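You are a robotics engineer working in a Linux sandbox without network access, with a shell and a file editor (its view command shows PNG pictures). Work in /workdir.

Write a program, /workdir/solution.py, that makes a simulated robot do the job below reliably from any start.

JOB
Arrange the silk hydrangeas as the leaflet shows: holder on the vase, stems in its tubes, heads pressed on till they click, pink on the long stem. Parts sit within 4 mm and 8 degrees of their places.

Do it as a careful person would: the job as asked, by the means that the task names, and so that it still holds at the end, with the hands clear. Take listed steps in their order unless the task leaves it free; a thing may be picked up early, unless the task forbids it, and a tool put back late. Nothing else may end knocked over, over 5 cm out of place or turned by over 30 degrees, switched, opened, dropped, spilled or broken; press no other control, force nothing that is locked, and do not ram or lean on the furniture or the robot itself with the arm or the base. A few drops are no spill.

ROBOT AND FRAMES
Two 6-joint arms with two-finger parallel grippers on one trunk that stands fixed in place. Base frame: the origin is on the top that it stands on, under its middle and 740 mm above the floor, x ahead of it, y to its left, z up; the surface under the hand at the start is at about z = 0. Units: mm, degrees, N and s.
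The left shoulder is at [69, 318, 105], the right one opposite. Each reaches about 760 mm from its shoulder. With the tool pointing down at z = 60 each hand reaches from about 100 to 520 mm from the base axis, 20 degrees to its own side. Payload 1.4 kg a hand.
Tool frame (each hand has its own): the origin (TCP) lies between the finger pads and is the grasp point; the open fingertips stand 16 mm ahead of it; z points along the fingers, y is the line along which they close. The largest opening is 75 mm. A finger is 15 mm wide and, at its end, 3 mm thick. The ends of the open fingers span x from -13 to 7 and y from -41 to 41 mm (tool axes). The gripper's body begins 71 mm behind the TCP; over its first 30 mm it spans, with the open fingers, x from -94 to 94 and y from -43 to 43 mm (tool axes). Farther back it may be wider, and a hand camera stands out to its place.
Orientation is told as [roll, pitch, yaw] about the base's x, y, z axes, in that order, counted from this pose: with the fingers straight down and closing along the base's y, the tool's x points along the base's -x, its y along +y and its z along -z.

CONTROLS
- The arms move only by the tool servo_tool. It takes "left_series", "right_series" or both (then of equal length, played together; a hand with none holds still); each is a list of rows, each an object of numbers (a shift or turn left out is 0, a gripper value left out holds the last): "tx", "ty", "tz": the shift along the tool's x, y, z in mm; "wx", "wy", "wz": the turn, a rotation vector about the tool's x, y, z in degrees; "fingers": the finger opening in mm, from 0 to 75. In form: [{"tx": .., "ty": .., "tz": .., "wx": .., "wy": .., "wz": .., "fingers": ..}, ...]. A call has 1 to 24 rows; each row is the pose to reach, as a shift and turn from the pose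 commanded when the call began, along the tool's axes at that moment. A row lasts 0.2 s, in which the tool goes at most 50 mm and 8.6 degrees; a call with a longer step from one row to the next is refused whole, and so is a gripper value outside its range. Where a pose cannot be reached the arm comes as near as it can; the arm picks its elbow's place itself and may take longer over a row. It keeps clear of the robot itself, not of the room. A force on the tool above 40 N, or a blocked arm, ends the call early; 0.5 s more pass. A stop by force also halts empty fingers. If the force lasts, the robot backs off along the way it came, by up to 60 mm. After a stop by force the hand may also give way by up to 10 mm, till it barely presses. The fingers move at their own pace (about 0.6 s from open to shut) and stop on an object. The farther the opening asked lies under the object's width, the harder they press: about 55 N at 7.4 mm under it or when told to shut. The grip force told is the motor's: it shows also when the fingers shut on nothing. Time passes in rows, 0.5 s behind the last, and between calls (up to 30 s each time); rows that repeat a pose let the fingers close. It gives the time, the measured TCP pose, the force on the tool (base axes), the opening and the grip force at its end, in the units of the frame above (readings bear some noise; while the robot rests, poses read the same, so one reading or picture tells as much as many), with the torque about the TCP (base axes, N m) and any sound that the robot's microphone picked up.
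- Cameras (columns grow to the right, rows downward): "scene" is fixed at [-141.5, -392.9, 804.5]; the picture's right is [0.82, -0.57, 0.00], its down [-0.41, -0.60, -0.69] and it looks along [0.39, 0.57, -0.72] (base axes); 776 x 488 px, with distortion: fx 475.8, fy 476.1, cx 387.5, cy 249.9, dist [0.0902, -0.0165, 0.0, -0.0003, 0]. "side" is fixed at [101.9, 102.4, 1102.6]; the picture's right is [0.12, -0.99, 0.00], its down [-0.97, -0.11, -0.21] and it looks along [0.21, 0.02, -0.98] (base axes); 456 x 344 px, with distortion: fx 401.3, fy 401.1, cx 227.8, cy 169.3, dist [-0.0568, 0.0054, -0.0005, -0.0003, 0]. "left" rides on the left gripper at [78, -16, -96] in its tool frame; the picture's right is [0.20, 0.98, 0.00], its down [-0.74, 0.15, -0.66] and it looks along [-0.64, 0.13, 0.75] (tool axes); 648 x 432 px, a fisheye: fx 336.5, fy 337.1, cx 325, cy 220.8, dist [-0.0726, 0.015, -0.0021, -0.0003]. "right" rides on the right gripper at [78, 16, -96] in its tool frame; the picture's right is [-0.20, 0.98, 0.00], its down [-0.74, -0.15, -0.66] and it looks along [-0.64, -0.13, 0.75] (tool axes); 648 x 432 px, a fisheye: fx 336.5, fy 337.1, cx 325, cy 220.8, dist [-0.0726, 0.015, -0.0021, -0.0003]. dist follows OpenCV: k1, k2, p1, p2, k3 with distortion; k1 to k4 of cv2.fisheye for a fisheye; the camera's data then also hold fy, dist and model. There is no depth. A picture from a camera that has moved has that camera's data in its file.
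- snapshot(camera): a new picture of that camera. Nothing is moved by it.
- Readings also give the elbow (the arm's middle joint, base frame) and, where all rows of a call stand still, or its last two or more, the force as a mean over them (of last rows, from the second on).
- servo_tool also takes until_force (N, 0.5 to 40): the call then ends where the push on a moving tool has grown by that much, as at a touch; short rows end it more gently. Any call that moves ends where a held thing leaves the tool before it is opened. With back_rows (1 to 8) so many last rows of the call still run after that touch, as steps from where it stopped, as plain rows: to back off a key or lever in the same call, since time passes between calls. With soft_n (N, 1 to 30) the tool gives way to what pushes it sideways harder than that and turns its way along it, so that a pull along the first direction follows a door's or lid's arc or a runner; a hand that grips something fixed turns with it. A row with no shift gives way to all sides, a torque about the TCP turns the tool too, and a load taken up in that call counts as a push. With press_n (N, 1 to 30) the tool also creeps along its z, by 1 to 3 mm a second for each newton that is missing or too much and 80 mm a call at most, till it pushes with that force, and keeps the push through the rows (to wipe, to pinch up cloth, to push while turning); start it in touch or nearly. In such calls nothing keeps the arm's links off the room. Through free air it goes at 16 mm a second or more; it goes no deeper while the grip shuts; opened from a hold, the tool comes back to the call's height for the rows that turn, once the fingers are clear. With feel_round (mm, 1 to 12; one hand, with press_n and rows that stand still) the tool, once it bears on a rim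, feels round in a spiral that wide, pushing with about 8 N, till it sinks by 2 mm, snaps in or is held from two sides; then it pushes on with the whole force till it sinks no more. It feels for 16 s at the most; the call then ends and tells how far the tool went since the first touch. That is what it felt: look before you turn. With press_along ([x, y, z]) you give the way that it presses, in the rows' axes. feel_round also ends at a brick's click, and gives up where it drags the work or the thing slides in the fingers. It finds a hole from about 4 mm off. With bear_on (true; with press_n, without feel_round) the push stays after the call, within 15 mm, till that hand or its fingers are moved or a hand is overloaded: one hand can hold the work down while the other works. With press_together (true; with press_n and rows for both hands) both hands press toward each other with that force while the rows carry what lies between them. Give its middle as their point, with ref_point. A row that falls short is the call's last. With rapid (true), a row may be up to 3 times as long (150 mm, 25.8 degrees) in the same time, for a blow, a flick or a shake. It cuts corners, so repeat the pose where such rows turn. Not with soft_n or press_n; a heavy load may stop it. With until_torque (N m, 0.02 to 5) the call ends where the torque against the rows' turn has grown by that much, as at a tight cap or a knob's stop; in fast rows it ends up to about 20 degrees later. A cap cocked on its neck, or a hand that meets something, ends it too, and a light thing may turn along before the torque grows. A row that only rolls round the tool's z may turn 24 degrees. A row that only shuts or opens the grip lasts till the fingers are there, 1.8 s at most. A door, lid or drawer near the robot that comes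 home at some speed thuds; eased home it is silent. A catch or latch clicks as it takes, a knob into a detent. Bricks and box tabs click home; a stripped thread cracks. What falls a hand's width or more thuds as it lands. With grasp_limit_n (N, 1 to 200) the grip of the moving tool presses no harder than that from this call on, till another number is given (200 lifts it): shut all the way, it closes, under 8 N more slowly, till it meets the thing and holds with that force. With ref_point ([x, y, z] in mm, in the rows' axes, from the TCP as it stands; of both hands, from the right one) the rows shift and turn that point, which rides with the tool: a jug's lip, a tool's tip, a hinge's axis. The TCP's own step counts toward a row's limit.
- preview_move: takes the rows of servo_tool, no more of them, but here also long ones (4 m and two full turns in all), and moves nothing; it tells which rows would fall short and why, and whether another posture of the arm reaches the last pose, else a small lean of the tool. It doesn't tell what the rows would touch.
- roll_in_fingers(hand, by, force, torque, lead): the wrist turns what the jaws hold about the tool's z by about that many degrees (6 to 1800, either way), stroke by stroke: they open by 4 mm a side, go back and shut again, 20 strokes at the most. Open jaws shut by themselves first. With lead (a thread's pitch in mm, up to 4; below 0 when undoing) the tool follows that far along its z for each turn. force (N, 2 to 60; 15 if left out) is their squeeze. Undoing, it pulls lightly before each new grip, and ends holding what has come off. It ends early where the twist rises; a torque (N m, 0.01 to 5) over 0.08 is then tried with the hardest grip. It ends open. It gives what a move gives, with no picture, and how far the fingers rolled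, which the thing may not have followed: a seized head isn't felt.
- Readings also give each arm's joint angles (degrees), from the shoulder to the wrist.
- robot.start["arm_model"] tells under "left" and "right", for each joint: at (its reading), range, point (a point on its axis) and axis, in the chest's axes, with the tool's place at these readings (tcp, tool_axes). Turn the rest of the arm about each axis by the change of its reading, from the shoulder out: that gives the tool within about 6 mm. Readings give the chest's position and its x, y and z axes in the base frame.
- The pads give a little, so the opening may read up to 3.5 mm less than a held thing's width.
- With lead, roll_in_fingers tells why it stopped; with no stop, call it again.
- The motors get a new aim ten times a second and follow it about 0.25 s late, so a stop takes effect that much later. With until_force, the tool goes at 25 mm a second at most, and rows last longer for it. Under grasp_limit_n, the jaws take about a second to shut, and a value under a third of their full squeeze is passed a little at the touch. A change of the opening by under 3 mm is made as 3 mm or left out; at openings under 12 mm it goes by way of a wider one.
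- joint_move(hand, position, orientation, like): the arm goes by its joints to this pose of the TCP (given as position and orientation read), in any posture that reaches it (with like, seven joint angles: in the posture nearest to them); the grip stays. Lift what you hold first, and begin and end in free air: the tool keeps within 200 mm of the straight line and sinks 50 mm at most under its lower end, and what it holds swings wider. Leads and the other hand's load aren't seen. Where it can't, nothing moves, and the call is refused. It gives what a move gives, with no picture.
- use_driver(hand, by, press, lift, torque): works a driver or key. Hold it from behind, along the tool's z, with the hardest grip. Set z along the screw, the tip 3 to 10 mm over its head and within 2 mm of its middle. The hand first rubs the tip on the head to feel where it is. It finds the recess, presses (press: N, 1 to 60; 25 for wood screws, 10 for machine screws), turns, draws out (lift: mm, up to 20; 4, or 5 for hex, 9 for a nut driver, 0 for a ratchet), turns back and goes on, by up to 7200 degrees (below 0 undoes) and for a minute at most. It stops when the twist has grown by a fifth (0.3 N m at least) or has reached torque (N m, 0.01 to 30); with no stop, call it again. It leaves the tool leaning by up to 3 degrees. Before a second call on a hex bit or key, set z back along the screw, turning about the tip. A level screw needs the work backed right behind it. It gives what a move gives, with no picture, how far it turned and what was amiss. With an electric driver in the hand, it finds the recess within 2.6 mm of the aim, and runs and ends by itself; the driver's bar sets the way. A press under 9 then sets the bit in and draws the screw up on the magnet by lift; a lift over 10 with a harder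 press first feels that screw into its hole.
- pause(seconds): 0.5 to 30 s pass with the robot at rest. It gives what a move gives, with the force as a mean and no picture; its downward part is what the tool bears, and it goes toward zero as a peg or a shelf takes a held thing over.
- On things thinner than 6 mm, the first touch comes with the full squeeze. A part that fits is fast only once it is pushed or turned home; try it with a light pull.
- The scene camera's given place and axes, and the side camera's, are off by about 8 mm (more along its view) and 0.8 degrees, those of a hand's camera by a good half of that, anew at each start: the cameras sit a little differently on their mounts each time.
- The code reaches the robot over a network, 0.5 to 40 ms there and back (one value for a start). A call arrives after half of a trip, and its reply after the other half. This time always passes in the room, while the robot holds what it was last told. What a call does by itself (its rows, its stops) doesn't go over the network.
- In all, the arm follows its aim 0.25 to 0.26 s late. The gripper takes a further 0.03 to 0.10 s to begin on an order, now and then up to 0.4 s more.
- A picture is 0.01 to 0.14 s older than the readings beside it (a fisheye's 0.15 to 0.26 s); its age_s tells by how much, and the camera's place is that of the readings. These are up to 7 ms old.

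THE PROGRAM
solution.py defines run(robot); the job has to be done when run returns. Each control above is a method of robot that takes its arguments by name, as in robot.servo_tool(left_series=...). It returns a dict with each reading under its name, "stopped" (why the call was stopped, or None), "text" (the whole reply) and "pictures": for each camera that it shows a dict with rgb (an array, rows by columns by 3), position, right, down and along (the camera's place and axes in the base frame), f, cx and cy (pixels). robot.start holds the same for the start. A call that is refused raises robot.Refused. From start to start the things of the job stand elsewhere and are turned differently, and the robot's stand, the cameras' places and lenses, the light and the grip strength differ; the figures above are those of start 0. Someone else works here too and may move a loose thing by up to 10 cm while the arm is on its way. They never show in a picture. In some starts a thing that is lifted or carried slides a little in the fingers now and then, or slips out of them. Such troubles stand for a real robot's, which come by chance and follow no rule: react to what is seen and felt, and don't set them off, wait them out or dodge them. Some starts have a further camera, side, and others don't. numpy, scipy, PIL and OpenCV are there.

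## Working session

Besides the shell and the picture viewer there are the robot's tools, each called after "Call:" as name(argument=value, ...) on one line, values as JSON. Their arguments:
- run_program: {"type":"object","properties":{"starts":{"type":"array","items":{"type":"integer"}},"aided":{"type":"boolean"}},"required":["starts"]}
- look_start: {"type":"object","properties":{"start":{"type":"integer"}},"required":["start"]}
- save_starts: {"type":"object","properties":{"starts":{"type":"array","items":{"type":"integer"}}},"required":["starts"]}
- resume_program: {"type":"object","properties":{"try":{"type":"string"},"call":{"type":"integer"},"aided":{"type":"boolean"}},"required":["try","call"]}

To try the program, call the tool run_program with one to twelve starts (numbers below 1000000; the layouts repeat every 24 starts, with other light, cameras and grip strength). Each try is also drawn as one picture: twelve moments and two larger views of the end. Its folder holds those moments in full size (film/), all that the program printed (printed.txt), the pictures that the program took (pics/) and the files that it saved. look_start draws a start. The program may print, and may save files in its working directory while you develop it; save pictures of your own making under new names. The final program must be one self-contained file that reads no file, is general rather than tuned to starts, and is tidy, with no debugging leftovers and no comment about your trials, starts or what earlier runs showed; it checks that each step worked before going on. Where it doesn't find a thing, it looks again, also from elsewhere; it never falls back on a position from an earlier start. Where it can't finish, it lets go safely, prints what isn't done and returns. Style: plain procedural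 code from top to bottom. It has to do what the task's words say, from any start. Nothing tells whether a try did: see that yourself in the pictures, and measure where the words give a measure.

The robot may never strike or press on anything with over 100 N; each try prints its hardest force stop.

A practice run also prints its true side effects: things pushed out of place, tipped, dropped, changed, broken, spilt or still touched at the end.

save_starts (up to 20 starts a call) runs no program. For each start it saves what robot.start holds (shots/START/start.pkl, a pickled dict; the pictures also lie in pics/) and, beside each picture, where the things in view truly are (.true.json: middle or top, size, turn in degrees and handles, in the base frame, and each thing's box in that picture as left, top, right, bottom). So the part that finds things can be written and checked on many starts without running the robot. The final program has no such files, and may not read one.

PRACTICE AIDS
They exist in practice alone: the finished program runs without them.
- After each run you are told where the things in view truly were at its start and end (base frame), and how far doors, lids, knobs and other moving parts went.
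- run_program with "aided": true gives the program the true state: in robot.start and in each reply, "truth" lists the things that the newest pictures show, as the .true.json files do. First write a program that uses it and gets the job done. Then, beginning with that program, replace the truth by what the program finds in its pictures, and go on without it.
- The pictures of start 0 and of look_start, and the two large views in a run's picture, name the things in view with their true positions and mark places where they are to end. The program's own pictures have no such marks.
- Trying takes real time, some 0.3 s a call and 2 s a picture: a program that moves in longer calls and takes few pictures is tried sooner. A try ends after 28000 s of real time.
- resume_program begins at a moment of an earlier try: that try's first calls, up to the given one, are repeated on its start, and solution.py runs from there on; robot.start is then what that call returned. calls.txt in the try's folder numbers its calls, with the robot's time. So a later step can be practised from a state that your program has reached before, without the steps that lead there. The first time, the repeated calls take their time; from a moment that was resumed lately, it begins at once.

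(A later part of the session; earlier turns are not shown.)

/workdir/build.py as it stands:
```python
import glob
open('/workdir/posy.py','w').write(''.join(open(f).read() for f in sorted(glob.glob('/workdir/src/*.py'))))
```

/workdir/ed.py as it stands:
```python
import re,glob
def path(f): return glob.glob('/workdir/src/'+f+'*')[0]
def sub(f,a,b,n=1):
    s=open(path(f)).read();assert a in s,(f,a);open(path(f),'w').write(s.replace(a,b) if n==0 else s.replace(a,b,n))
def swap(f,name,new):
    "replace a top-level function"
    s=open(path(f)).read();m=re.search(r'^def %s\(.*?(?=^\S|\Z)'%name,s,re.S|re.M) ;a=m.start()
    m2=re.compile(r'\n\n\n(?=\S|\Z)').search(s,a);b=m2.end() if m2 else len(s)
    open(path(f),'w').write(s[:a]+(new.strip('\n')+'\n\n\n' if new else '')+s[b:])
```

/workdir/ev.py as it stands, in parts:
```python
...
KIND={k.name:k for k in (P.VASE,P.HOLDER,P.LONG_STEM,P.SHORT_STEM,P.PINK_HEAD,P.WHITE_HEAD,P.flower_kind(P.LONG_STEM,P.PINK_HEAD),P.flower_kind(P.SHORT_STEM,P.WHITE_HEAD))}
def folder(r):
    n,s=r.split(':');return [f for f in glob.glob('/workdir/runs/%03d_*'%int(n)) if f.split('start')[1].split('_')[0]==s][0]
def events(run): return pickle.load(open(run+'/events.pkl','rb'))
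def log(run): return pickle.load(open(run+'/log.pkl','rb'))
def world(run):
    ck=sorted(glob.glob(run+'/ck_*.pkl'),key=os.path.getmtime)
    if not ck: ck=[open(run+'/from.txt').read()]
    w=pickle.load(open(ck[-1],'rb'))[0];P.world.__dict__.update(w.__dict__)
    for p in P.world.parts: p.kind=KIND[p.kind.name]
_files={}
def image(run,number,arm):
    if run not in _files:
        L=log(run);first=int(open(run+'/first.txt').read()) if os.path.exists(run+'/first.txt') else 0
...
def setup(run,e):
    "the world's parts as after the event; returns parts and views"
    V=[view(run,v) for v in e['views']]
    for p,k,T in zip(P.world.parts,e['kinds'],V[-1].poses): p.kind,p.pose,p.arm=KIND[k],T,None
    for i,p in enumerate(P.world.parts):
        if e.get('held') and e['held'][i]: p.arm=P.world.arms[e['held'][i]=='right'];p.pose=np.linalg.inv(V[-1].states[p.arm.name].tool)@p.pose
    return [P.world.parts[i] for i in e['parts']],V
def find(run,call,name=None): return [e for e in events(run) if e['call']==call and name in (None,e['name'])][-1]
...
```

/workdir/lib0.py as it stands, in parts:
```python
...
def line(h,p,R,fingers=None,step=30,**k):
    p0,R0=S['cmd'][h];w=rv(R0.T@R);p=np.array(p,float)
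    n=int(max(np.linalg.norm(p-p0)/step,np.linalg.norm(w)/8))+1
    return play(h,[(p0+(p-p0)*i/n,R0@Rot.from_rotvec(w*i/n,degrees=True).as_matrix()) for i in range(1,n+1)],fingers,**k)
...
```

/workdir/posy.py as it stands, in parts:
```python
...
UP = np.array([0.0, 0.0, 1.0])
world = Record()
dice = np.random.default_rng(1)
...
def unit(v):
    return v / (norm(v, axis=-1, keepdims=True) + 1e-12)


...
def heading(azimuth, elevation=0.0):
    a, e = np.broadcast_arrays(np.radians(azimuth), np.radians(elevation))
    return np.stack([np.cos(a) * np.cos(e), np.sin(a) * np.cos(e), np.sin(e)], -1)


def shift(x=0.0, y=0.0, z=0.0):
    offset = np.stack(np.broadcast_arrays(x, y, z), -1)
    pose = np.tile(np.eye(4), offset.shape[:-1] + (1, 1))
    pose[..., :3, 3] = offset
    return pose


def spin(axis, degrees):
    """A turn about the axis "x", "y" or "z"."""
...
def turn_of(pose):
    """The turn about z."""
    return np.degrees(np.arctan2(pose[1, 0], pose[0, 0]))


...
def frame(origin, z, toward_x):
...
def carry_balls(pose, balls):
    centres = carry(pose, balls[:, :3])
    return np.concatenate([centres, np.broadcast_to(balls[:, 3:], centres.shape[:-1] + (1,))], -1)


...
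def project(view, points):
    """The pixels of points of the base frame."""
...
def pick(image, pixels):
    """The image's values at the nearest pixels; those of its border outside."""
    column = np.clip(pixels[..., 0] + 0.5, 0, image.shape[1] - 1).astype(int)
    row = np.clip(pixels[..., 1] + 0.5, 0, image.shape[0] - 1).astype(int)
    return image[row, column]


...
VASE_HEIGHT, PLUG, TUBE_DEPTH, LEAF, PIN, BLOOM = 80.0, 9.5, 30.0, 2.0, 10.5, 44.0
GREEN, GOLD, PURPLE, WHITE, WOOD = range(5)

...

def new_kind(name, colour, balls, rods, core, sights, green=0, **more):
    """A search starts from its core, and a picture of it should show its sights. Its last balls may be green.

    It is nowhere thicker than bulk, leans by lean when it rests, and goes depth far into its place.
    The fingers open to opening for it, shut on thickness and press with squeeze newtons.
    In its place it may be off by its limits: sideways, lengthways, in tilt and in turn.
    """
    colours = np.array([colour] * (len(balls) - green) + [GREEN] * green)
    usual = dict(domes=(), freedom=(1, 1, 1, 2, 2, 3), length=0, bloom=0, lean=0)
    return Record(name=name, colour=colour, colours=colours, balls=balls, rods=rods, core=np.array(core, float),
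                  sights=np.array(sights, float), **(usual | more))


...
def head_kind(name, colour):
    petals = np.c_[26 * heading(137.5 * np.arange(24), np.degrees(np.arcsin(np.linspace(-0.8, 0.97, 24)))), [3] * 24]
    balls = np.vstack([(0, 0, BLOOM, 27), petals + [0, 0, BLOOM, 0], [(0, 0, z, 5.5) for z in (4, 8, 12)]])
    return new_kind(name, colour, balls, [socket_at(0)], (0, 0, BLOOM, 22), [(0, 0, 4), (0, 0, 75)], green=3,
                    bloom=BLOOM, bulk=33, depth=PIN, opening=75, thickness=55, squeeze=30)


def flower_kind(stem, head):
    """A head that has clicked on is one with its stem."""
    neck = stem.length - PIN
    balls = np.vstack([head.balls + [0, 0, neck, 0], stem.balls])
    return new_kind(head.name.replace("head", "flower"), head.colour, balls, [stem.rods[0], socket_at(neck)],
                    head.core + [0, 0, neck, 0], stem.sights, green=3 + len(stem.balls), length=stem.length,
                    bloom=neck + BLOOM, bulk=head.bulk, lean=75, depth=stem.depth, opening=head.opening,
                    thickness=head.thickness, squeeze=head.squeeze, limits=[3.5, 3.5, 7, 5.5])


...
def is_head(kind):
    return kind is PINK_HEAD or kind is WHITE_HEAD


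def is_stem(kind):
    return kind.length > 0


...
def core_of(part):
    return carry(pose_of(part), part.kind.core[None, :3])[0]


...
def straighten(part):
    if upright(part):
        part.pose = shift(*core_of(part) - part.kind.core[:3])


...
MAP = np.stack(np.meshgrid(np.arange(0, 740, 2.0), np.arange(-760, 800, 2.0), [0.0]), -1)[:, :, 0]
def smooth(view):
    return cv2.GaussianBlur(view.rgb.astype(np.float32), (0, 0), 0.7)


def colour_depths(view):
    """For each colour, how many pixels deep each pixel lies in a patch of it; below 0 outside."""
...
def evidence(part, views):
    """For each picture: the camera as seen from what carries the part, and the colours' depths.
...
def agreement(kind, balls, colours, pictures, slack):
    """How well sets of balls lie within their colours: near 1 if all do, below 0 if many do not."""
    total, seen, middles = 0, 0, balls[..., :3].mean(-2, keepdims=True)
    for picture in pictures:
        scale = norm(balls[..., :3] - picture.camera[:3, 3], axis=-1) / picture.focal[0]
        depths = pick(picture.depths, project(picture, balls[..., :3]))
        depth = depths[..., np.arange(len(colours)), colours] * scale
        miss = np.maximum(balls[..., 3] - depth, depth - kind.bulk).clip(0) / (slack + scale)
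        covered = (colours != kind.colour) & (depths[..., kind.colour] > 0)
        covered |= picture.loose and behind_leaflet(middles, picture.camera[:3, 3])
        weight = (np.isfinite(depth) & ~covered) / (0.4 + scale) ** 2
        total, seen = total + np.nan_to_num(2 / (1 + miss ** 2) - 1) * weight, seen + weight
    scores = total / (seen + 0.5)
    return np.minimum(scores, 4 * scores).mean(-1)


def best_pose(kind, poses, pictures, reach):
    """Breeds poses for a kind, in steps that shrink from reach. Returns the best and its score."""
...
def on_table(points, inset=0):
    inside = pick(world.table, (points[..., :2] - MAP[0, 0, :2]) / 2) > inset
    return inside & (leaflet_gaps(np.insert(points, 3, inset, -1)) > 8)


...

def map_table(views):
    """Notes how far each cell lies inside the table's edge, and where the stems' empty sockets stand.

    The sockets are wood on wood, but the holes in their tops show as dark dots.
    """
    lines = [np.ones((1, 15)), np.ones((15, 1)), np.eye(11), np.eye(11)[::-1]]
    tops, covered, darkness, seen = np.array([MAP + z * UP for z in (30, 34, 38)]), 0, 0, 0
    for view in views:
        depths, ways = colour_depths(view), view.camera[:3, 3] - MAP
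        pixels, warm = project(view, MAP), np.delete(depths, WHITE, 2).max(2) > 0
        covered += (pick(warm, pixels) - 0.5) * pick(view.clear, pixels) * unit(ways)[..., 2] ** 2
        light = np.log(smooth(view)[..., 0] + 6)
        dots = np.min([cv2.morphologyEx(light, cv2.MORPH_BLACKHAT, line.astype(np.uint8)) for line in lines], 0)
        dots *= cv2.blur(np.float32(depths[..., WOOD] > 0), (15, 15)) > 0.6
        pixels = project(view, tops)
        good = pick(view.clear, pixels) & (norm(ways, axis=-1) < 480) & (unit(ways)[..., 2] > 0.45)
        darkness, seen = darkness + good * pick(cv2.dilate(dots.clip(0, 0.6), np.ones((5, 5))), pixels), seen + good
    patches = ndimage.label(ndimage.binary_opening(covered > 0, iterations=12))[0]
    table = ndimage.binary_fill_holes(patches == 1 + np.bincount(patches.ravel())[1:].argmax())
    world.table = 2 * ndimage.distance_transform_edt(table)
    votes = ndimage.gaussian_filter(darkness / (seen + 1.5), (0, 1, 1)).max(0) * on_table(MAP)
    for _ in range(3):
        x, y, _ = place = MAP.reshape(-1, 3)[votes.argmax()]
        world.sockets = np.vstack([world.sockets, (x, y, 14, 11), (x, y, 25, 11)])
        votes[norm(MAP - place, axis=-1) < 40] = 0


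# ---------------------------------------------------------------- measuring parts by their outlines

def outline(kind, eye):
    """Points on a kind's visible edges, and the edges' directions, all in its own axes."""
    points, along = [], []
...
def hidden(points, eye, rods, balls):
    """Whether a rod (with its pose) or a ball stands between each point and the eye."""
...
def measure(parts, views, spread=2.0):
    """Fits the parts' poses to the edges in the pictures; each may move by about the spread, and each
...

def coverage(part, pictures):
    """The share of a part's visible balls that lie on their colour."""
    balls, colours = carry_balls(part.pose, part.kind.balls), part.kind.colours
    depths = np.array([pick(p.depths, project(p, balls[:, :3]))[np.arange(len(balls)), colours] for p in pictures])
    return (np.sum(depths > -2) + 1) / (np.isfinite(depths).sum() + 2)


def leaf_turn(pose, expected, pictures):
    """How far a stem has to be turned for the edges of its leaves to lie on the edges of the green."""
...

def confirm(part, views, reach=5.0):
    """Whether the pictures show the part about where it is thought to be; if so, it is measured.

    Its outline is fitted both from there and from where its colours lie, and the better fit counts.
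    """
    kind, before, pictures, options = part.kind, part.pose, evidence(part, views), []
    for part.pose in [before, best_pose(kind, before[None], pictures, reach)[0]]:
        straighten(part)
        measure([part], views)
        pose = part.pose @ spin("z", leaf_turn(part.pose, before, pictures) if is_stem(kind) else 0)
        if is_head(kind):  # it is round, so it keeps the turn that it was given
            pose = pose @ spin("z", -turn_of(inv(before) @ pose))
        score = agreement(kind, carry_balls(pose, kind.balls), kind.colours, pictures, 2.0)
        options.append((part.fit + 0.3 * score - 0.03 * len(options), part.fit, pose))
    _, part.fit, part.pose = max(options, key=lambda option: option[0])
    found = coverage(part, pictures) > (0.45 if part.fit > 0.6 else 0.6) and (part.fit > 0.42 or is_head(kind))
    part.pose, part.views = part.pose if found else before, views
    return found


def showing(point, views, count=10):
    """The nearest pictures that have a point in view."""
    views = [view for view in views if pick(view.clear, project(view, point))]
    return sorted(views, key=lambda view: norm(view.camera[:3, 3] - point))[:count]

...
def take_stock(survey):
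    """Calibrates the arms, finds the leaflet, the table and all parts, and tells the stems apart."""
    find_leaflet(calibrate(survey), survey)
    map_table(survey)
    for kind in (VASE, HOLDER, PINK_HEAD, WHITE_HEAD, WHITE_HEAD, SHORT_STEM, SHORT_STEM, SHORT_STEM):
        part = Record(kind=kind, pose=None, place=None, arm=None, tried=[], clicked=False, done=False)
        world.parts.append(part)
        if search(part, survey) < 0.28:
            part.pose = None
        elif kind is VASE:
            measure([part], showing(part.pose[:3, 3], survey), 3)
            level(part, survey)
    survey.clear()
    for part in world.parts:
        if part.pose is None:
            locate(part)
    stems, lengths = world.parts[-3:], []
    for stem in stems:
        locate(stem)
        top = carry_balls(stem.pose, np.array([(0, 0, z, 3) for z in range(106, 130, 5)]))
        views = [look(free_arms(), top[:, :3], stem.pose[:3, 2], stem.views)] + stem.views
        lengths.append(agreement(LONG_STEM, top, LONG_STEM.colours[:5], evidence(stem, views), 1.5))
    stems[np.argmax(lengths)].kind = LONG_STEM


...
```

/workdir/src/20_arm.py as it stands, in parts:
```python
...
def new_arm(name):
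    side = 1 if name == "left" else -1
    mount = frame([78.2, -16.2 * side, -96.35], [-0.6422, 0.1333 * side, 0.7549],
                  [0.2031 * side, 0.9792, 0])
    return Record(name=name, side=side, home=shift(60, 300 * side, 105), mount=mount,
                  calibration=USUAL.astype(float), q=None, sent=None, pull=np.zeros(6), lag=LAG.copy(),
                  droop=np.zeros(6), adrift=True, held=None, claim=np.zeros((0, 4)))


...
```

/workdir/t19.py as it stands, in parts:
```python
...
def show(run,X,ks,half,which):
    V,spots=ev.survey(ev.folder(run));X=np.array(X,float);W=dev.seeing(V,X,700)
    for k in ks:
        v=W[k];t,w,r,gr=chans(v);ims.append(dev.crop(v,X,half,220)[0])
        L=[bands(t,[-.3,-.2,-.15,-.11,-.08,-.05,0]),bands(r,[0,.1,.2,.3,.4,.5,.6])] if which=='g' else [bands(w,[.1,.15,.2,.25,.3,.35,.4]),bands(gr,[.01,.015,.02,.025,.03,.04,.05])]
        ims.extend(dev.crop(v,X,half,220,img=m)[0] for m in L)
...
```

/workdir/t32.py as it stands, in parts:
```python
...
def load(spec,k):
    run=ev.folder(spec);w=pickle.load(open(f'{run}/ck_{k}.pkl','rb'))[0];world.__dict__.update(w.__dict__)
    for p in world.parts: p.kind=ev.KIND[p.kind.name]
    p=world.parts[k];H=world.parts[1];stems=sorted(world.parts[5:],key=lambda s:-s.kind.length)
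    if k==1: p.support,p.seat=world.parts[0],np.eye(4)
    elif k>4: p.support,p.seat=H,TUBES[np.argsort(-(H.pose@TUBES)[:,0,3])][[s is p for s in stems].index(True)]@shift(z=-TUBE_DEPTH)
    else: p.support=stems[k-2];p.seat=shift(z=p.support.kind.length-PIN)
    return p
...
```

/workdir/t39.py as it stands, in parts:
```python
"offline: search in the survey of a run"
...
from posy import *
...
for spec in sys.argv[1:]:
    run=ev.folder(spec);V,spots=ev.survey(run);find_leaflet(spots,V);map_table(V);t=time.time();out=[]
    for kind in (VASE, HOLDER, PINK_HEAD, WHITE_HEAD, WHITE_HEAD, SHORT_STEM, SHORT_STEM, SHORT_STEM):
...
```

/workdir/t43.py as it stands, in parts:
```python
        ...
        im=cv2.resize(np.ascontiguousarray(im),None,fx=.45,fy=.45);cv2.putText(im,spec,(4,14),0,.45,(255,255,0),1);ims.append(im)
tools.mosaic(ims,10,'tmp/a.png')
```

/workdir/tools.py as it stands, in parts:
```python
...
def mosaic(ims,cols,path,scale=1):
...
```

```bash
cd /workdir; cat > t45.py <<'E'
"socket evidence for heads at logged confirms"
import glob,pickle,numpy as np,cv2,tools,ev,posy as P,sys
from posy import *
np.set_printoptions(precision=2,suppress=True,linewidth=200)
for spec in sys.argv[1:]:
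    run=ev.folder(spec);ev.world(run);out=[]
    for e in ev.events(run):
        if e['name']!='confirm' or 'head' not in e['kinds'][e['parts'][0]]: continue
        (part,),V=ev.setup(run,e);pics=evidence(part,V);k=part.kind
        balls=carry_balls(part.pose,k.balls[-3:])
        d=np.array([pick(p.depths,project(p,balls[:,:3]))[:,GREEN] for p in pics])
        measure([part],V)
        out.append('%d%s%d:%.2f/%d/%.2f'%(e['call'],'h' if part.arm else 'L',len(V),part.fit,(d>0).sum(),agreement(k,balls,k.colours[-3:],pics,2.)))
    print(spec,' '.join(out))
E
time python t45.py 26:43 26:36 26:18 25:20 26:31 25:1 25:4 26:26 25:3 26:35
```

```text
26:43 843L2:0.71/5/-0.25 851L3:0.75/8/-0.15 870h1:0.60/3/-0.05 885h3:0.78/9/0.56 898h3:0.81/9/0.42 917h3:0.72/4/0.24 1001L2:0.19/0/-2.78 1023L2:0.47/0/0.00 1052L2:0.51/0/-2.64 1086L2:0.24/0/-3.24 1108L2:0.22/0/-3.27 1126L2:0.18/0/-3.24 1146L2:0.27/0/-2.71 1164L2:0.24/0/-2.81 1176L2:0.24/0/0.00 1186L3:0.39/0/0.00 1225L2:0.36/0/0.00 1235L3:0.40/0/-2.91 1256L2:0.27/0/0.00 1297L2:0.44/0/-1.78 1324L2:0.31/0/-3.08 1360L2:0.24/0/-2.78 1406L2:0.64/5/-0.16 1416L3:0.65/7/-0.34 1435h1:0.76/3/-0.12 1448h3:0.72/4/-1.52 1460h3:0.65/3/0.00 1471h3:0.72/3/-0.21 1496h3:0.75/3/-0.45 1537L2:0.80/5/0.12 1543L3:0.75/6/-0.32 1558h1:0.80/1/-1.96 1571h3:0.66/9/-0.24 1584h3:0.67/5/-1.28 1598h3:0.70/6/-1.33 1616h3:0.73/2/-1.49
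26:36 1225L2:0.64/2/-0.73 1233L3:0.73/5/-0.53 1263h1:0.64/3/-0.25 1278h3:0.82/9/0.43 1292h3:0.78/9/0.13 1312h3:0.81/4/0.12 1402L2:0.76/5/-1.24 1412L3:0.74/7/-1.04 1436h1:0.80/2/-0.90 1484L2:0.48/0/0.00 1494L3:0.36/0/-2.76 1530L2:0.44/0/0.00 1538L3:0.45/0/-1.83 1582L2:0.53/0/0.00 1588L3:0.44/0/0.00 1629L2:0.42/0/-0.85 1637L3:0.38/0/-1.78 1658h1:0.24/0/0.00 1665h1:0.36/0/-1.91 1688L2:0.38/3/0.21 1692L3:0.40/3/-0.27 1707h1:0.30/0/-0.99 1726h3:0.30/3/-0.87 1726h3:0.39/3/0.61 1752h3:0.41/3/0.23 1752h3:0.41/3/0.23 1778h3:0.30/4/0.34 1778h3:0.42/3/0.34 1806h3:0.45/5/0.26 1806h3:0.38/4/-0.60 1834h3:0.24/0/-1.13 1834h3:0.24/0/-1.13 1856h3:0.21/0/-2.56 1856h3:0.21/0/-2.56 1882h3:0.32/2/-1.61 1882h3:0.32/2/-1.61 1908h3:0.32/0/-1.03 1908h3:0.32/0/-1.03 1930h3:0.13/0/-0.87 1930h3:0.13/0/-0.87
26:18 852L2:0.64/5/-0.27 862L3:0.71/7/-0.27 882h1:0.76/2/-0.39 897h3:0.70/8/0.39 910h3:0.75/9/0.51 932h3:0.66/5/-0.24 970L2:0.51/2/-1.15 976L3:0.57/4/-0.66 994h1:0.80/3/-0.21 1009h3:0.74/6/-0.06 1023h3:0.78/8/-0.24 1039h3:0.74/4/-0.51 1079L2:0.67/5/-0.39 1087L3:0.68/5/-0.41 1104h1:0.44/0/0.00 1119h3:0.80/6/-0.06 1130h3:0.82/5/-0.18 1142h3:0.82/6/-0.08 1164h3:0.71/3/0.33
25:20 952L2:0.67/5/-0.76 962L3:0.68/7/-0.83 1004h1:0.56/3/-0.32 1017h3:0.77/8/-0.01 1045h3:0.71/8/0.33 1072h3:0.71/8/0.22 1091h3:0.70/8/0.02 1124h3:0.78/5/0.21 1154L2:0.76/4/-0.25 1162L2:0.53/3/-0.57 1168L3:0.58/6/-0.43 1196h1:0.76/3/-0.85 1211h3:0.68/9/0.22 1231h3:0.68/9/0.24 1272h3:0.78/5/0.04 1304L2:0.64/2/-1.38 1312L2:0.71/6/0.28 1318L3:0.71/9/0.17 1360h1:0.72/3/0.03 1375h3:0.63/9/0.40 1394h3:0.82/8/0.15 1439h3:0.85/6/0.13 1475L2:0.73/3/-0.22
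26:31 640L2:0.67/5/-0.27 648L3:0.69/7/-0.14 673h1:0.80/3/-0.44 688h3:0.80/9/0.45 698h3:0.79/8/0.15 717h3:0.82/6/0.08 760L2:0.56/2/-1.42 770L3:0.60/5/-1.33 796h1:0.80/2/-0.50 809h3:0.89/8/0.03 822h3:0.81/8/0.21 832h3:0.81/8/0.40 856h3:0.89/3/-0.26 894L2:0.80/5/-0.33 902L3:0.74/7/-0.36 916h1:0.76/3/-0.48 929h3:0.79/6/-0.13 942h3:0.69/8/0.32 964h3:0.75/5/-0.09
25:1 1183L2:0.76/4/0.38 1189L3:0.78/7/0.43 1225h1:0.72/2/0.50 1240h3:0.79/9/0.59 1263h3:0.78/8/0.24 1302h3:0.79/9/0.57 1319h3:0.79/9/0.63 1334h3:0.78/9/0.64 1349h3:0.84/9/0.53 1384h3:0.85/8/0.46 1419L2:0.50/3/0.14 1429L2:0.69/5/-0.81 1437L3:0.62/6/-1.04 1469h1:0.56/2/-0.63 1483h3:0.64/5/0.50 1502h3:0.81/6/0.28 1541h3:0.68/5/0.33 1576L2:0.76/2/0.12 1586L2:0.87/6/0.47 1594L3:0.83/8/0.27 1626h1:0.76/2/-0.76 1645h3:0.83/2/-0.51 1666h3:0.80/6/-0.11 1701h3:0.86/3/-0.87 1737L2:0.67/1/0.24
25:4 1087L2:0.64/3/-0.21 1095L3:0.74/6/-0.37 1137h1:0.80/0/0.00 1150h3:0.85/8/0.42 1185h3:0.82/8/0.28 1212h3:0.65/7/0.14 1246L2:0.55/5/0.81 1264L2:0.67/5/0.52 1270L2:0.71/6/0.59 1279L2:0.73/5/-0.12 1285L3:0.69/7/-0.26 1315h1:0.72/2/-0.07 1326h3:0.72/8/0.57 1346h3:0.80/8/0.61 1379h3:0.86/3/0.23 1414L2:0.65/4/0.33 1424L2:0.71/4/-0.35 1432L3:0.69/6/-0.53 1470h1:0.80/2/0.16 1486h3:0.88/3/-0.32 1498h3:0.86/6/0.56 1544h3:0.89/3/-0.27 1578L2:0.62/3/-0.04
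26:26 700L2:0.61/3/-0.70 708L3:0.58/5/-0.73 728h1:0.76/0/0.00 741h3:0.72/9/0.29 752h3:0.76/9/0.43 760h3:0.73/9/0.47 777h3:0.79/6/0.35 820L2:0.71/5/-0.31 828L3:0.57/7/-0.20 847h1:0.72/3/-1.63 858h3:0.80/8/-0.41 872h3:0.78/7/-0.84 912h3:0.76/8/-0.35 925h3:0.77/8/-0.39 943h3:0.72/7/-0.02 1023L2:0.71/5/-0.21 1033L3:0.69/7/-0.19 1060h1:0.76/3/-0.32 1077h3:0.83/9/0.24 1090h3:0.82/9/0.21 1113h3:0.75/5/-0.39
25:3 1716L2:0.76/4/-0.19 1722L3:0.77/6/-0.26 1766h1:0.80/2/-0.44 1779h3:0.79/8/0.61 1800h3:0.82/8/0.44 1810h3:0.71/8/0.24 1841h3:0.70/5/0.32 1883L2:0.69/2/0.24 1893L2:0.78/6/-0.16 1903L3:0.77/8/-0.32 1953h1:0.72/3/-0.12 1968h3:0.80/9/0.40 1991h3:0.85/9/0.48 2048h3:0.75/8/0.19 2078h3:0.73/8/0.54 2097h3:0.68/9/0.31 2138h3:0.82/6/-0.04 2170L2:0.56/3/0.24 2182L2:0.71/5/-0.21 2188L3:0.74/7/-0.73 2216h1:0.68/2/-1.95 2230h3:0.78/7/-0.39 2279h3:0.67/8/-1.34 2306h3:0.83/7/-0.51 2347h3:0.80/3/-0.40 2381L2:0.49/1/0.17 2396L2:0.58/1/-0.58 2402L2:0.62/1/-0.40 2418L2:0.75/3/-0.11 2424L2:0.55/4/-0.20
26:35 1052L2:0.67/4/-0.52 1058L3:0.78/6/-0.74 1077h1:0.76/3/-0.26 1090h3:0.79/9/0.48 1103h3:0.81/9/0.56 1113h3:0.69/9/0.51 1136h3:0.83/6/0.35 1170L2:0.69/5/-0.36 1180L3:0.71/6/-0.83 1203h1:0.80/2/-0.99 1218h3:0.77/6/0.65 1229h3:0.77/8/0.26 1257h3:0.90/2/-0.03 1303L2:0.69/6/0.09 1313L3:0.72/8/-0.25 1334h1:0.76/3/-0.02 1349h3:0.88/9/0.09 1364h3:0.85/8/0.24 1383h3:0.86/9/0.04 1415h3:0.85/9/0.19 1427h3:0.82/7/0.29 1451h3:0.82/2/-0.28
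real	1m11.413s
user	1m10.384s
sys	0m0.689s
```

```bash
cd /workdir; cat > t46.py <<'E'
"colour masks round a part: spec@call"
import sys,ev,numpy as np,cv2,tools,posy as P
from posy import *
ims=[]
for spec in sys.argv[1:]:
    r,calls=spec.split('@');run=ev.folder(r);ev.world(run)
    for c in calls.split(','):
        parts,V=ev.setup(run,ev.find(run,int(c)))
        for v in V[-2:]:
            X=core_of(parts[0]);u=project(v,X).astype(int);h=int(v.focal[0]*65/norm(X-v.camera[:3,3]))
            d=colour_depths(v);m=np.zeros_like(v.rgb);m[d[...,WHITE]>0]=(255,255,255);m[d[...,GREEN]>0]=(0,200,0);m[d[...,GOLD]>0]=(200,200,0);m[d[...,PURPLE]>0]=(200,0,200)
            for im in (v.rgb,m):
                im=cv2.copyMakeBorder(im,200,200,200,200,0);ims.append(cv2.resize(im[u[1]+200-h:u[1]+200+h,u[0]+200-h:u[0]+200+h],(200,200)))
tools.mosaic(ims,8,'tmp/a.png')
E
python t46.py 26:36@1402,1484,1530,1688 26:18@970 26:31@760 25:3@2381,2279 26:43@1598 26:26@872
```

```text
(no output)
```

View /workdir/tmp/a.png

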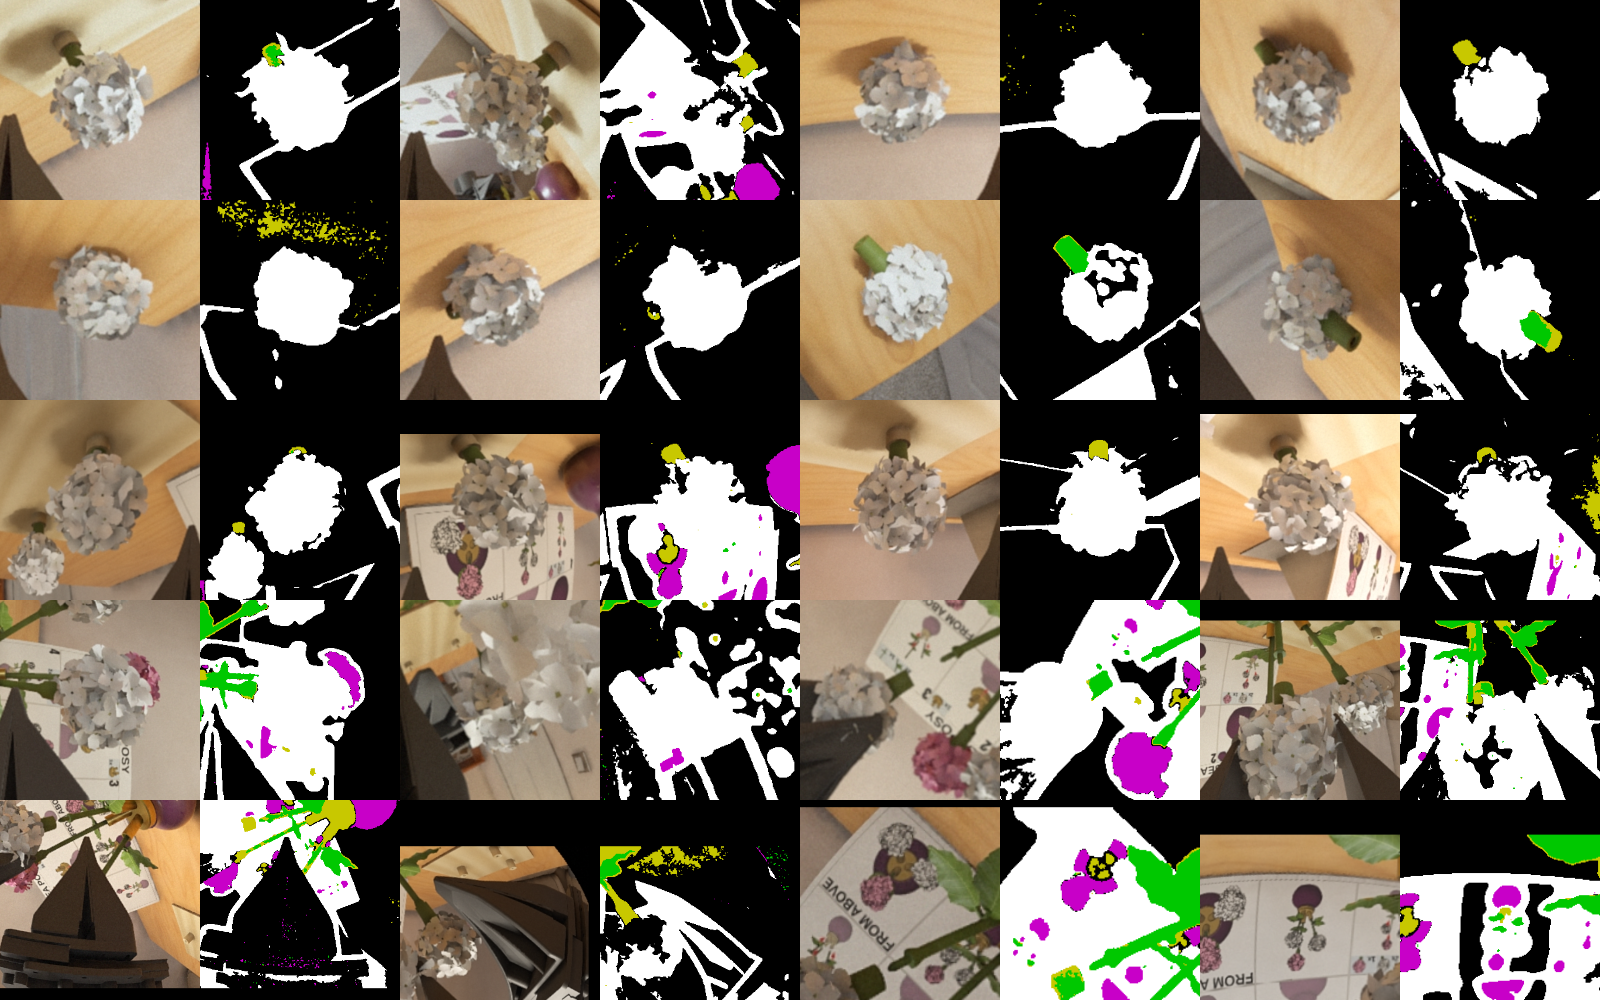

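```bash
cd /workdir; cat > /tmp/e1.py <<'E'
from ed import *
# colours
sub('45','GREEN, GOLD, PURPLE, WHITE, WOOD = range(5)','GREEN, GOLD, PURPLE, WHITE, WOOD, OLIVE = range(6)')
sub('45','''def new_kind(name, colour, balls, rods, core, sights, green=0, **more):
    """A search starts from its core, and a picture of it should show its sights. Its last balls may be green.
''','''def new_kind(name, colour, balls, rods, core, sights, tail=(), **more):
    """A search starts from its core, and a picture of it should show its sights. Its last balls may have other colours.
''')
sub('45','colours = np.array([colour] * (len(balls) - green) + [GREEN] * green)','colours = np.array([colour] * (len(balls) - len(tail)) + list(tail))')
sub('45','[(0, 0, 4), (0, 0, 75)], green=3,','[(0, 0, 4), (0, 0, 75)], [OLIVE] * 3,')
sub('45','''stem.sights, green=3 + len(stem.balls), length=stem.length,
                    bloom=neck + BLOOM, bulk=head.bulk, lean=75, depth=stem.depth, opening=head.opening,
                    thickness=head.thickness, squeeze=head.squeeze, limits=[3.5, 3.5, 7, 5.5])''','''stem.sights, [*head.colours[-3:], *stem.colours],
                    length=stem.length, bloom=neck + BLOOM, bulk=head.bulk, lean=75, depth=stem.depth,
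                    opening=head.opening, thickness=head.thickness, squeeze=head.squeeze, limits=[3.5, 3.5, 7, 5.5])''')
swap('46','colour_depths','''
def hues(view):
    """Each pixel's tint (green below 0, purple above), warmth and redness, and its brightness, all as logarithms."""
    red, green, blue = np.moveaxis(np.log(smooth(view) + 6), -1, 0)
    red, blue = red - green, blue - green
    tint = 0.84 * red + 0.54 * blue
    tint -= np.median(tint[view.clear & (abs(tint) < 0.12)])
    return tint, 0.54 * red - 0.84 * blue - view.arm.cast, red, green


def colour_depths(view):
    """For each colour, how many pixels deep each pixel lies in a patch of it; below 0 outside."""
    if not hasattr(view, "depths"):
        tint, warmth, red, light = hues(view)
        grain = cv2.GaussianBlur(abs(light - cv2.GaussianBlur(light, (0, 0), 2.5)), (0, 0), 3)
        masks = [(tint < -0.11) & (red < 0.14 - 0.6 * tint), (tint < -0.085) & (red > 0.08), tint > 0.14,
                 (abs(tint) < 0.11) & (warmth < 0.27) & (light > 3.9) & (grain > 0.018),
                 (abs(tint) < 0.12) & (warmth > 0.19), tint < -0.085]
        depths = []
        for mask, largest_hole in zip(masks, (100, 1000, 2000, 1500, 250, 100)):
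            holes = ndimage.label(~mask)[0]
            mask = (mask | (np.bincount(holes.ravel()) < largest_hole)[holes]).astype(np.uint8)
            inside, outside = (cv2.distanceTransform(m, cv2.DIST_L2, 5) for m in (mask, 1 - mask))
            depths.append(np.clip(inside - outside + 0.5 - mask, -200, 200).astype(np.float16))
        view.depths = np.stack(depths, -1)
    return view.depths
''')
sub('46','covered = (colours != kind.colour) & (depths[..., kind.colour] > 0)','covered = (depths[..., kind.colour] > 0) & (depth < 0)')
swap('46','map_table','''
def map_table(views):
    """Balances each camera's colours on the table's wood, and notes how far each cell lies inside the table's edge."""
    for arm in world.arms:
        arm.cast += np.percentile(np.hstack([hues(view)[1][view.clear] for view in views if view.arm is arm]), 90) - 0.59
    votes = 0
    for view in views:
        pixels, steepness = project(view, MAP), unit(view.camera[:3, 3] - MAP)[..., 2]
        votes += pick(np.clip(hues(view)[1] - 0.4, -0.15, 0.15) * view.clear, pixels) * steepness ** 2
    corners = cv2.convexHull(cv2.findNonZero(np.uint8(ndimage.binary_opening(votes > 0, iterations=20))))
    table = cv2.fillConvexPoly(np.zeros(votes.shape, np.uint8), corners, 1)
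    world.table = 2 * ndimage.distance_transform_edt(table * (MAP[..., 0] > 90))


def find_sockets(views):
    """The stems' empty sockets are wood on wood, but the holes in their tops show as dark dots."""
    lines = [np.ones((1, 15)), np.ones((15, 1)), np.eye(11), np.eye(11)[::-1]]
    tops, darkness, seen = np.array([MAP + z * UP for z in (30, 34, 38)]), 0, 0
    for view in views:
        light = np.log(smooth(view)[..., 0] + 6)
        dots = np.min([cv2.morphologyEx(light, cv2.MORPH_BLACKHAT, line.astype(np.uint8)) for line in lines], 0)
        dots *= cv2.blur(np.float32(colour_depths(view)[..., WOOD] > 0), (15, 15)) > 0.6
        pixels, ways = project(view, tops), view.camera[:3, 3] - MAP
        good = pick(view.clear, pixels) & (norm(ways, axis=-1) < 480) & (unit(ways)[..., 2] > 0.45)
        darkness, seen = darkness + good * pick(cv2.dilate(dots.clip(0, 0.6), np.ones((5, 5))), pixels), seen + good
    votes = ndimage.gaussian_filter(darkness / (seen + 1.5), (0, 1, 1)).max(0) * on_table(MAP)
    for _ in range(3):
        x, y, _ = place = MAP.reshape(-1, 3)[votes.argmax()]
        world.sockets = np.vstack([world.sockets, (x, y, 14, 11), (x, y, 25, 11)])
        votes[norm(MAP - place, axis=-1) < 40] = 0
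''')
sub('20','droop=np.zeros(6), adrift=True, held=None, claim=np.zeros((0, 4)))','droop=np.zeros(6), adrift=True, held=None, claim=np.zeros((0, 4)), cast=0.0)')
sub('65','    map_table(survey)\n','    map_table(survey)\n    find_sockets(survey)\n')
swap('46','coverage','''
def on_colour(part, pictures):
    """For each picture and ball of a part, how many pixels deep it lies in its colour; NaN if it is hidden."""
    balls, colours = carry_balls(part.pose, part.kind.balls), part.kind.colours
    return np.array([pick(p.depths, project(p, balls[:, :3]))[np.arange(len(balls)), colours] for p in pictures])


def coverage(part, pictures):
    """The share of a part's visible balls that lie on their colour."""
    depths = on_colour(part, pictures)
    return (np.sum(depths > -2) + 1) / (np.isfinite(depths).sum() + 2)


def aim_socket(kind, pose, pictures):
    """A head's pose, turned about its bloom for the socket to lie on its colour."""
    poses = frame((pose @ shift(z=BLOOM))[:3, 3], dice.normal(size=(1500, 3)), heading(0)) @ shift(z=-BLOOM)
    return poses[agreement(kind, carry_balls(poses, kind.balls[-3:]), kind.colours[-3:], pictures, 3.0).argmax()]
''')
swap('46','confirm','''
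def confirm(part, views, reach=5.0):
    """Whether the pictures show the part about where it is thought to be; if so, it is measured.

    Its outline is fitted both from there and from where its colours lie, and the better fit counts.
    A head's outline is that of its socket, which one picture alone need not show.
    """
    kind, before, pictures, options = part.kind, part.pose, evidence(part, views), []
    guesses = [before, best_pose(kind, before[None], pictures, reach)[0]]
    for part.pose in guesses + ([aim_socket(kind, guesses[1], pictures)] if is_head(kind) and reach > 4 else []):
        straighten(part)
        measure([part], views)
        pose = part.pose @ spin("z", leaf_turn(part.pose, before, pictures) if is_stem(kind) else 0)
        if is_head(kind):  # it is round, so it keeps the turn that it was given
            pose = pose @ spin("z", -turn_of(inv(before) @ pose))
            part.fit *= np.any(on_colour(part, pictures)[:, -3:] > 0)
        score = agreement(kind, carry_balls(pose, kind.balls), kind.colours, pictures, 2.0)
        options.append((part.fit + 0.3 * score - 0.03 * len(options), part.fit, pose))
    _, part.fit, part.pose = max(options, key=lambda option: option[0])
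    found = coverage(part, pictures) > (0.45 if part.fit > 0.6 else 0.6)
    found &= part.fit > 0.42 or (is_head(kind) and len(views) == 1)
    part.pose, part.views = part.pose if found else before, views
    return found
''')
E
PYTHONPATH=/workdir python /tmp/e1.py; python build.py
python - <<'E'
import re
s=open('/workdir/ev.py').read()
s=s.replace("    for p in P.world.parts: p.kind=KIND[p.kind.name]\n_files","    for p in P.world.parts: p.kind=KIND[p.kind.name]\n    for a in P.world.arms: a.__dict__.setdefault('cast',0.)\n    P.world.__dict__.setdefault('shyness',0)\n_files")
open('/workdir/ev.py','w').write(s)
s=open('/workdir/t39.py').read()
s=s.replace("map_table(V);t=","map_table(V);find_sockets(V);tabs.append(cv2.resize(np.dstack([np.uint8(np.clip(world.table,0,150)+100*(world.table>0))]*3),None,fx=.45,fy=.45));print([round(float(a.cast),2) for a in world.arms],world.sockets[::2,:2].ravel());t=").replace("for spec in","import tools;tabs=[]\nfor spec in")+"tools.mosaic(tabs,10,'tmp/a.png')\n"
open('/workdir/t39.py','w').write(s)
E
time python t39.py 26:43 26:18 25:20 26:31 25:1 26:30 25:4 26:26 25:3 26:35; for s in 026_start43 026_start18 025_start20 026_start31 025_start1 026_start30 025_start4 026_start26 025_start3 026_start35; do grep " search " runs/$s/trace.txt | head -8 | sed -E 's/.*-> (-?[0-9.]+) .*/\1/' | tr '\n' ' '; python - <<E
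import pickle,glob,posy,numpy as np
w=pickle.load(open(sorted(glob.glob('runs/$s/ck_*.pkl'),key=lambda f:int(f.split('_')[-1][:-4]))[0],'rb'))[0];print(w.sockets[::2,:2].ravel())
E
done
```

```text
[0.02, 0.06] [270. 262. 258. 380. 384. 302.]
26:43 0.76 [343. -43.  42.] | 0.51 [ 308. -251.   22.] | 0.72 [ 312. -418.   64.] | 0.63 [ 413. -276.   62.] | 0.58 [ 428. -398.   63.] | 0.79 [227. 151.  35.] | 0.83 [325. 236.  14.] | 0.85 [401. 398.  39.] 7s
[0.02, 0.05] [384. 172. 270. 270. 262. 150.]
26:18 0.85 [330. -71.  41.] | 0.45 [ 133. -418.   24.] | 0.75 [ 215. -420.   66.] | 0.75 [ 335. -292.   62.] | 0.61 [ 335. -415.   61.] | 0.66 [301. 215.  12.] | 0.63 [143. 126.  29.] | 0.48 [514. 151.  30.] 10s
[0.1, 0.05] [316. 406. 314. 526. 436. 438.]
25:20 0.80 [364. 169.  41.] | 0.68 [ 186. -139.   21.] | 0.76 [ 278. -206.   65.] | 0.68 [400. -85.  65.] | 0.65 [ 397. -206.   65.] | 0.86 [398. 449.  38.] | 0.67 [286. 313.  36.] | 0.63 [190. 538.  34.] 11s
[-0.02, -0.02] [ 408.  444.  288.  536.  472. -142.]
26:31 0.82 [343. 218.  40.] | 0.47 [301. -91.  20.] | 0.74 [ 347. -255.   63.] | 0.60 [ 486. -151.   64.] | 0.46 [ 468. -277.   62.] | 0.81 [281. 419.  50.] | 0.76 [183. 508.  35.] | 0.73 [231. 634.  47.] 5s
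[0.01, -0.04] [280. 218. 278. 338. 400. 250.]
25:1 0.85 [393. -56.  40.] | 0.56 [ 248. -297.   26.] | 0.75 [ 279. -392.   67.] | 0.68 [ 419. -288.   64.] | 0.48 [ 398. -412.   65.] | 0.83 [280. 261.  41.] | 0.74 [159. 196.  34.] | 0.51 [512. 323.  30.] 8s
[-0.04, -0.04] [260. 362. 378. 392. 260. 482.]
26:30 0.84 [311. 167.  39.] | 0.72 [ 171. -155.   28.] | 0.77 [ 218. -287.   67.] | 0.66 [ 339. -296.   62.] | 0.58 [ 348. -173.   63.] | 0.76 [425. 278.  32.] | 0.81 [247. 413.  38.] | 0.72 [272. 313.  38.] 6s
[-0.05, -0.05] [252. 270. 308. 162. 398. 246.]
25:4 0.75 [351. -72.  40.] | 0.46 [ 206. -421.   26.] | 0.74 [ 290. -380.   64.] | 0.70 [ 403. -249.   62.] | 0.62 [ 409. -374.   66.] | 0.78 [417. 285.  37.] | 0.81 [286. 156.  40.] | 0.74 [174. 349.  35.] 5s
[0.0, -0.04] [440. 400. 322. 368. 318. 488.]
26:26 0.80 [349. 192.  42.] | 0.69 [273. -94.  21.] | 0.70 [ 324. -190.   61.] | 0.73 [427. -50.  62.] | 0.67 [ 441. -170.   63.] | 0.86 [440. 491.  39.] | 0.82 [234. 353.  36.] | 0.72 [291. 576.  35.] 7s
[0.02, 0.01] [274. 372. 392. 412. 264. 492.]
25:3 0.82 [307. 194.  41.] | 0.63 [ 216. -176.   21.] | 0.72 [ 305. -241.   64.] | 0.71 [ 415. -106.   60.] | 0.72 [ 425. -229.   61.] | 0.76 [306. 525.  39.] | 0.74 [209. 536.  36.] | 0.78 [186. 323.  32.] 4s
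[0.07, -0.01] [294. 436. 406. 486. 276. 554.]
26:35 0.79 [395. 174.  42.] | 0.17 [219.  -5.  20.] | 0.76 [ 289. -129.   65.] | 0.65 [ 407. -144.   65.] | 0.61 [425. -23.  67.] | 0.80 [388. 576.  39.] | 0.73 [231. 552.  43.] | -0.05 [ 399. -132.   49.] 8s
0.81 0.50 0.69 0.50 0.42 0.82 0.85 0.79 [270. 262. 258. 380. 384. 302.]
0.86 0.46 0.70 0.66 0.49 0.64 0.63 0.48 [384. 172. 270. 270. 262. 150.]
0.80 0.67 0.73 0.47 0.48 0.87 0.67 0.63 [316. 406. 314. 526. 436. 438.]
0.80 0.48 0.69 0.64 0.56 0.81 0.76 0.73 [ 408.  444.  288.  536.  472. -142.]
0.84 0.57 0.74 0.70 0.60 0.83 0.74 0.50 [280. 218. 278. 338. 400. 250.]
0.81 0.72 0.75 0.74 0.74 0.77 0.81 0.71 [260. 362. 378. 392. 260. 482.]
0.76 0.46 0.72 0.74 0.71 0.78 0.81 0.74 [308. 162. 398. 246. 252. 268.]
0.82 0.69 0.69 0.75 0.70 0.86 0.82 0.72 [440. 400. 322. 368. 318. 488.]
0.82 0.63 0.71 0.72 0.68 0.76 0.78 0.74 [274. 372. 392. 412. 264. 492.]
0.78 0.16 0.73 0.56 0.56 0.80 0.76 0.03 [294. 436. 406. 486. 276. 554.]
real	2m12.485s
user	2m9.247s
sys	0m3.160s
```

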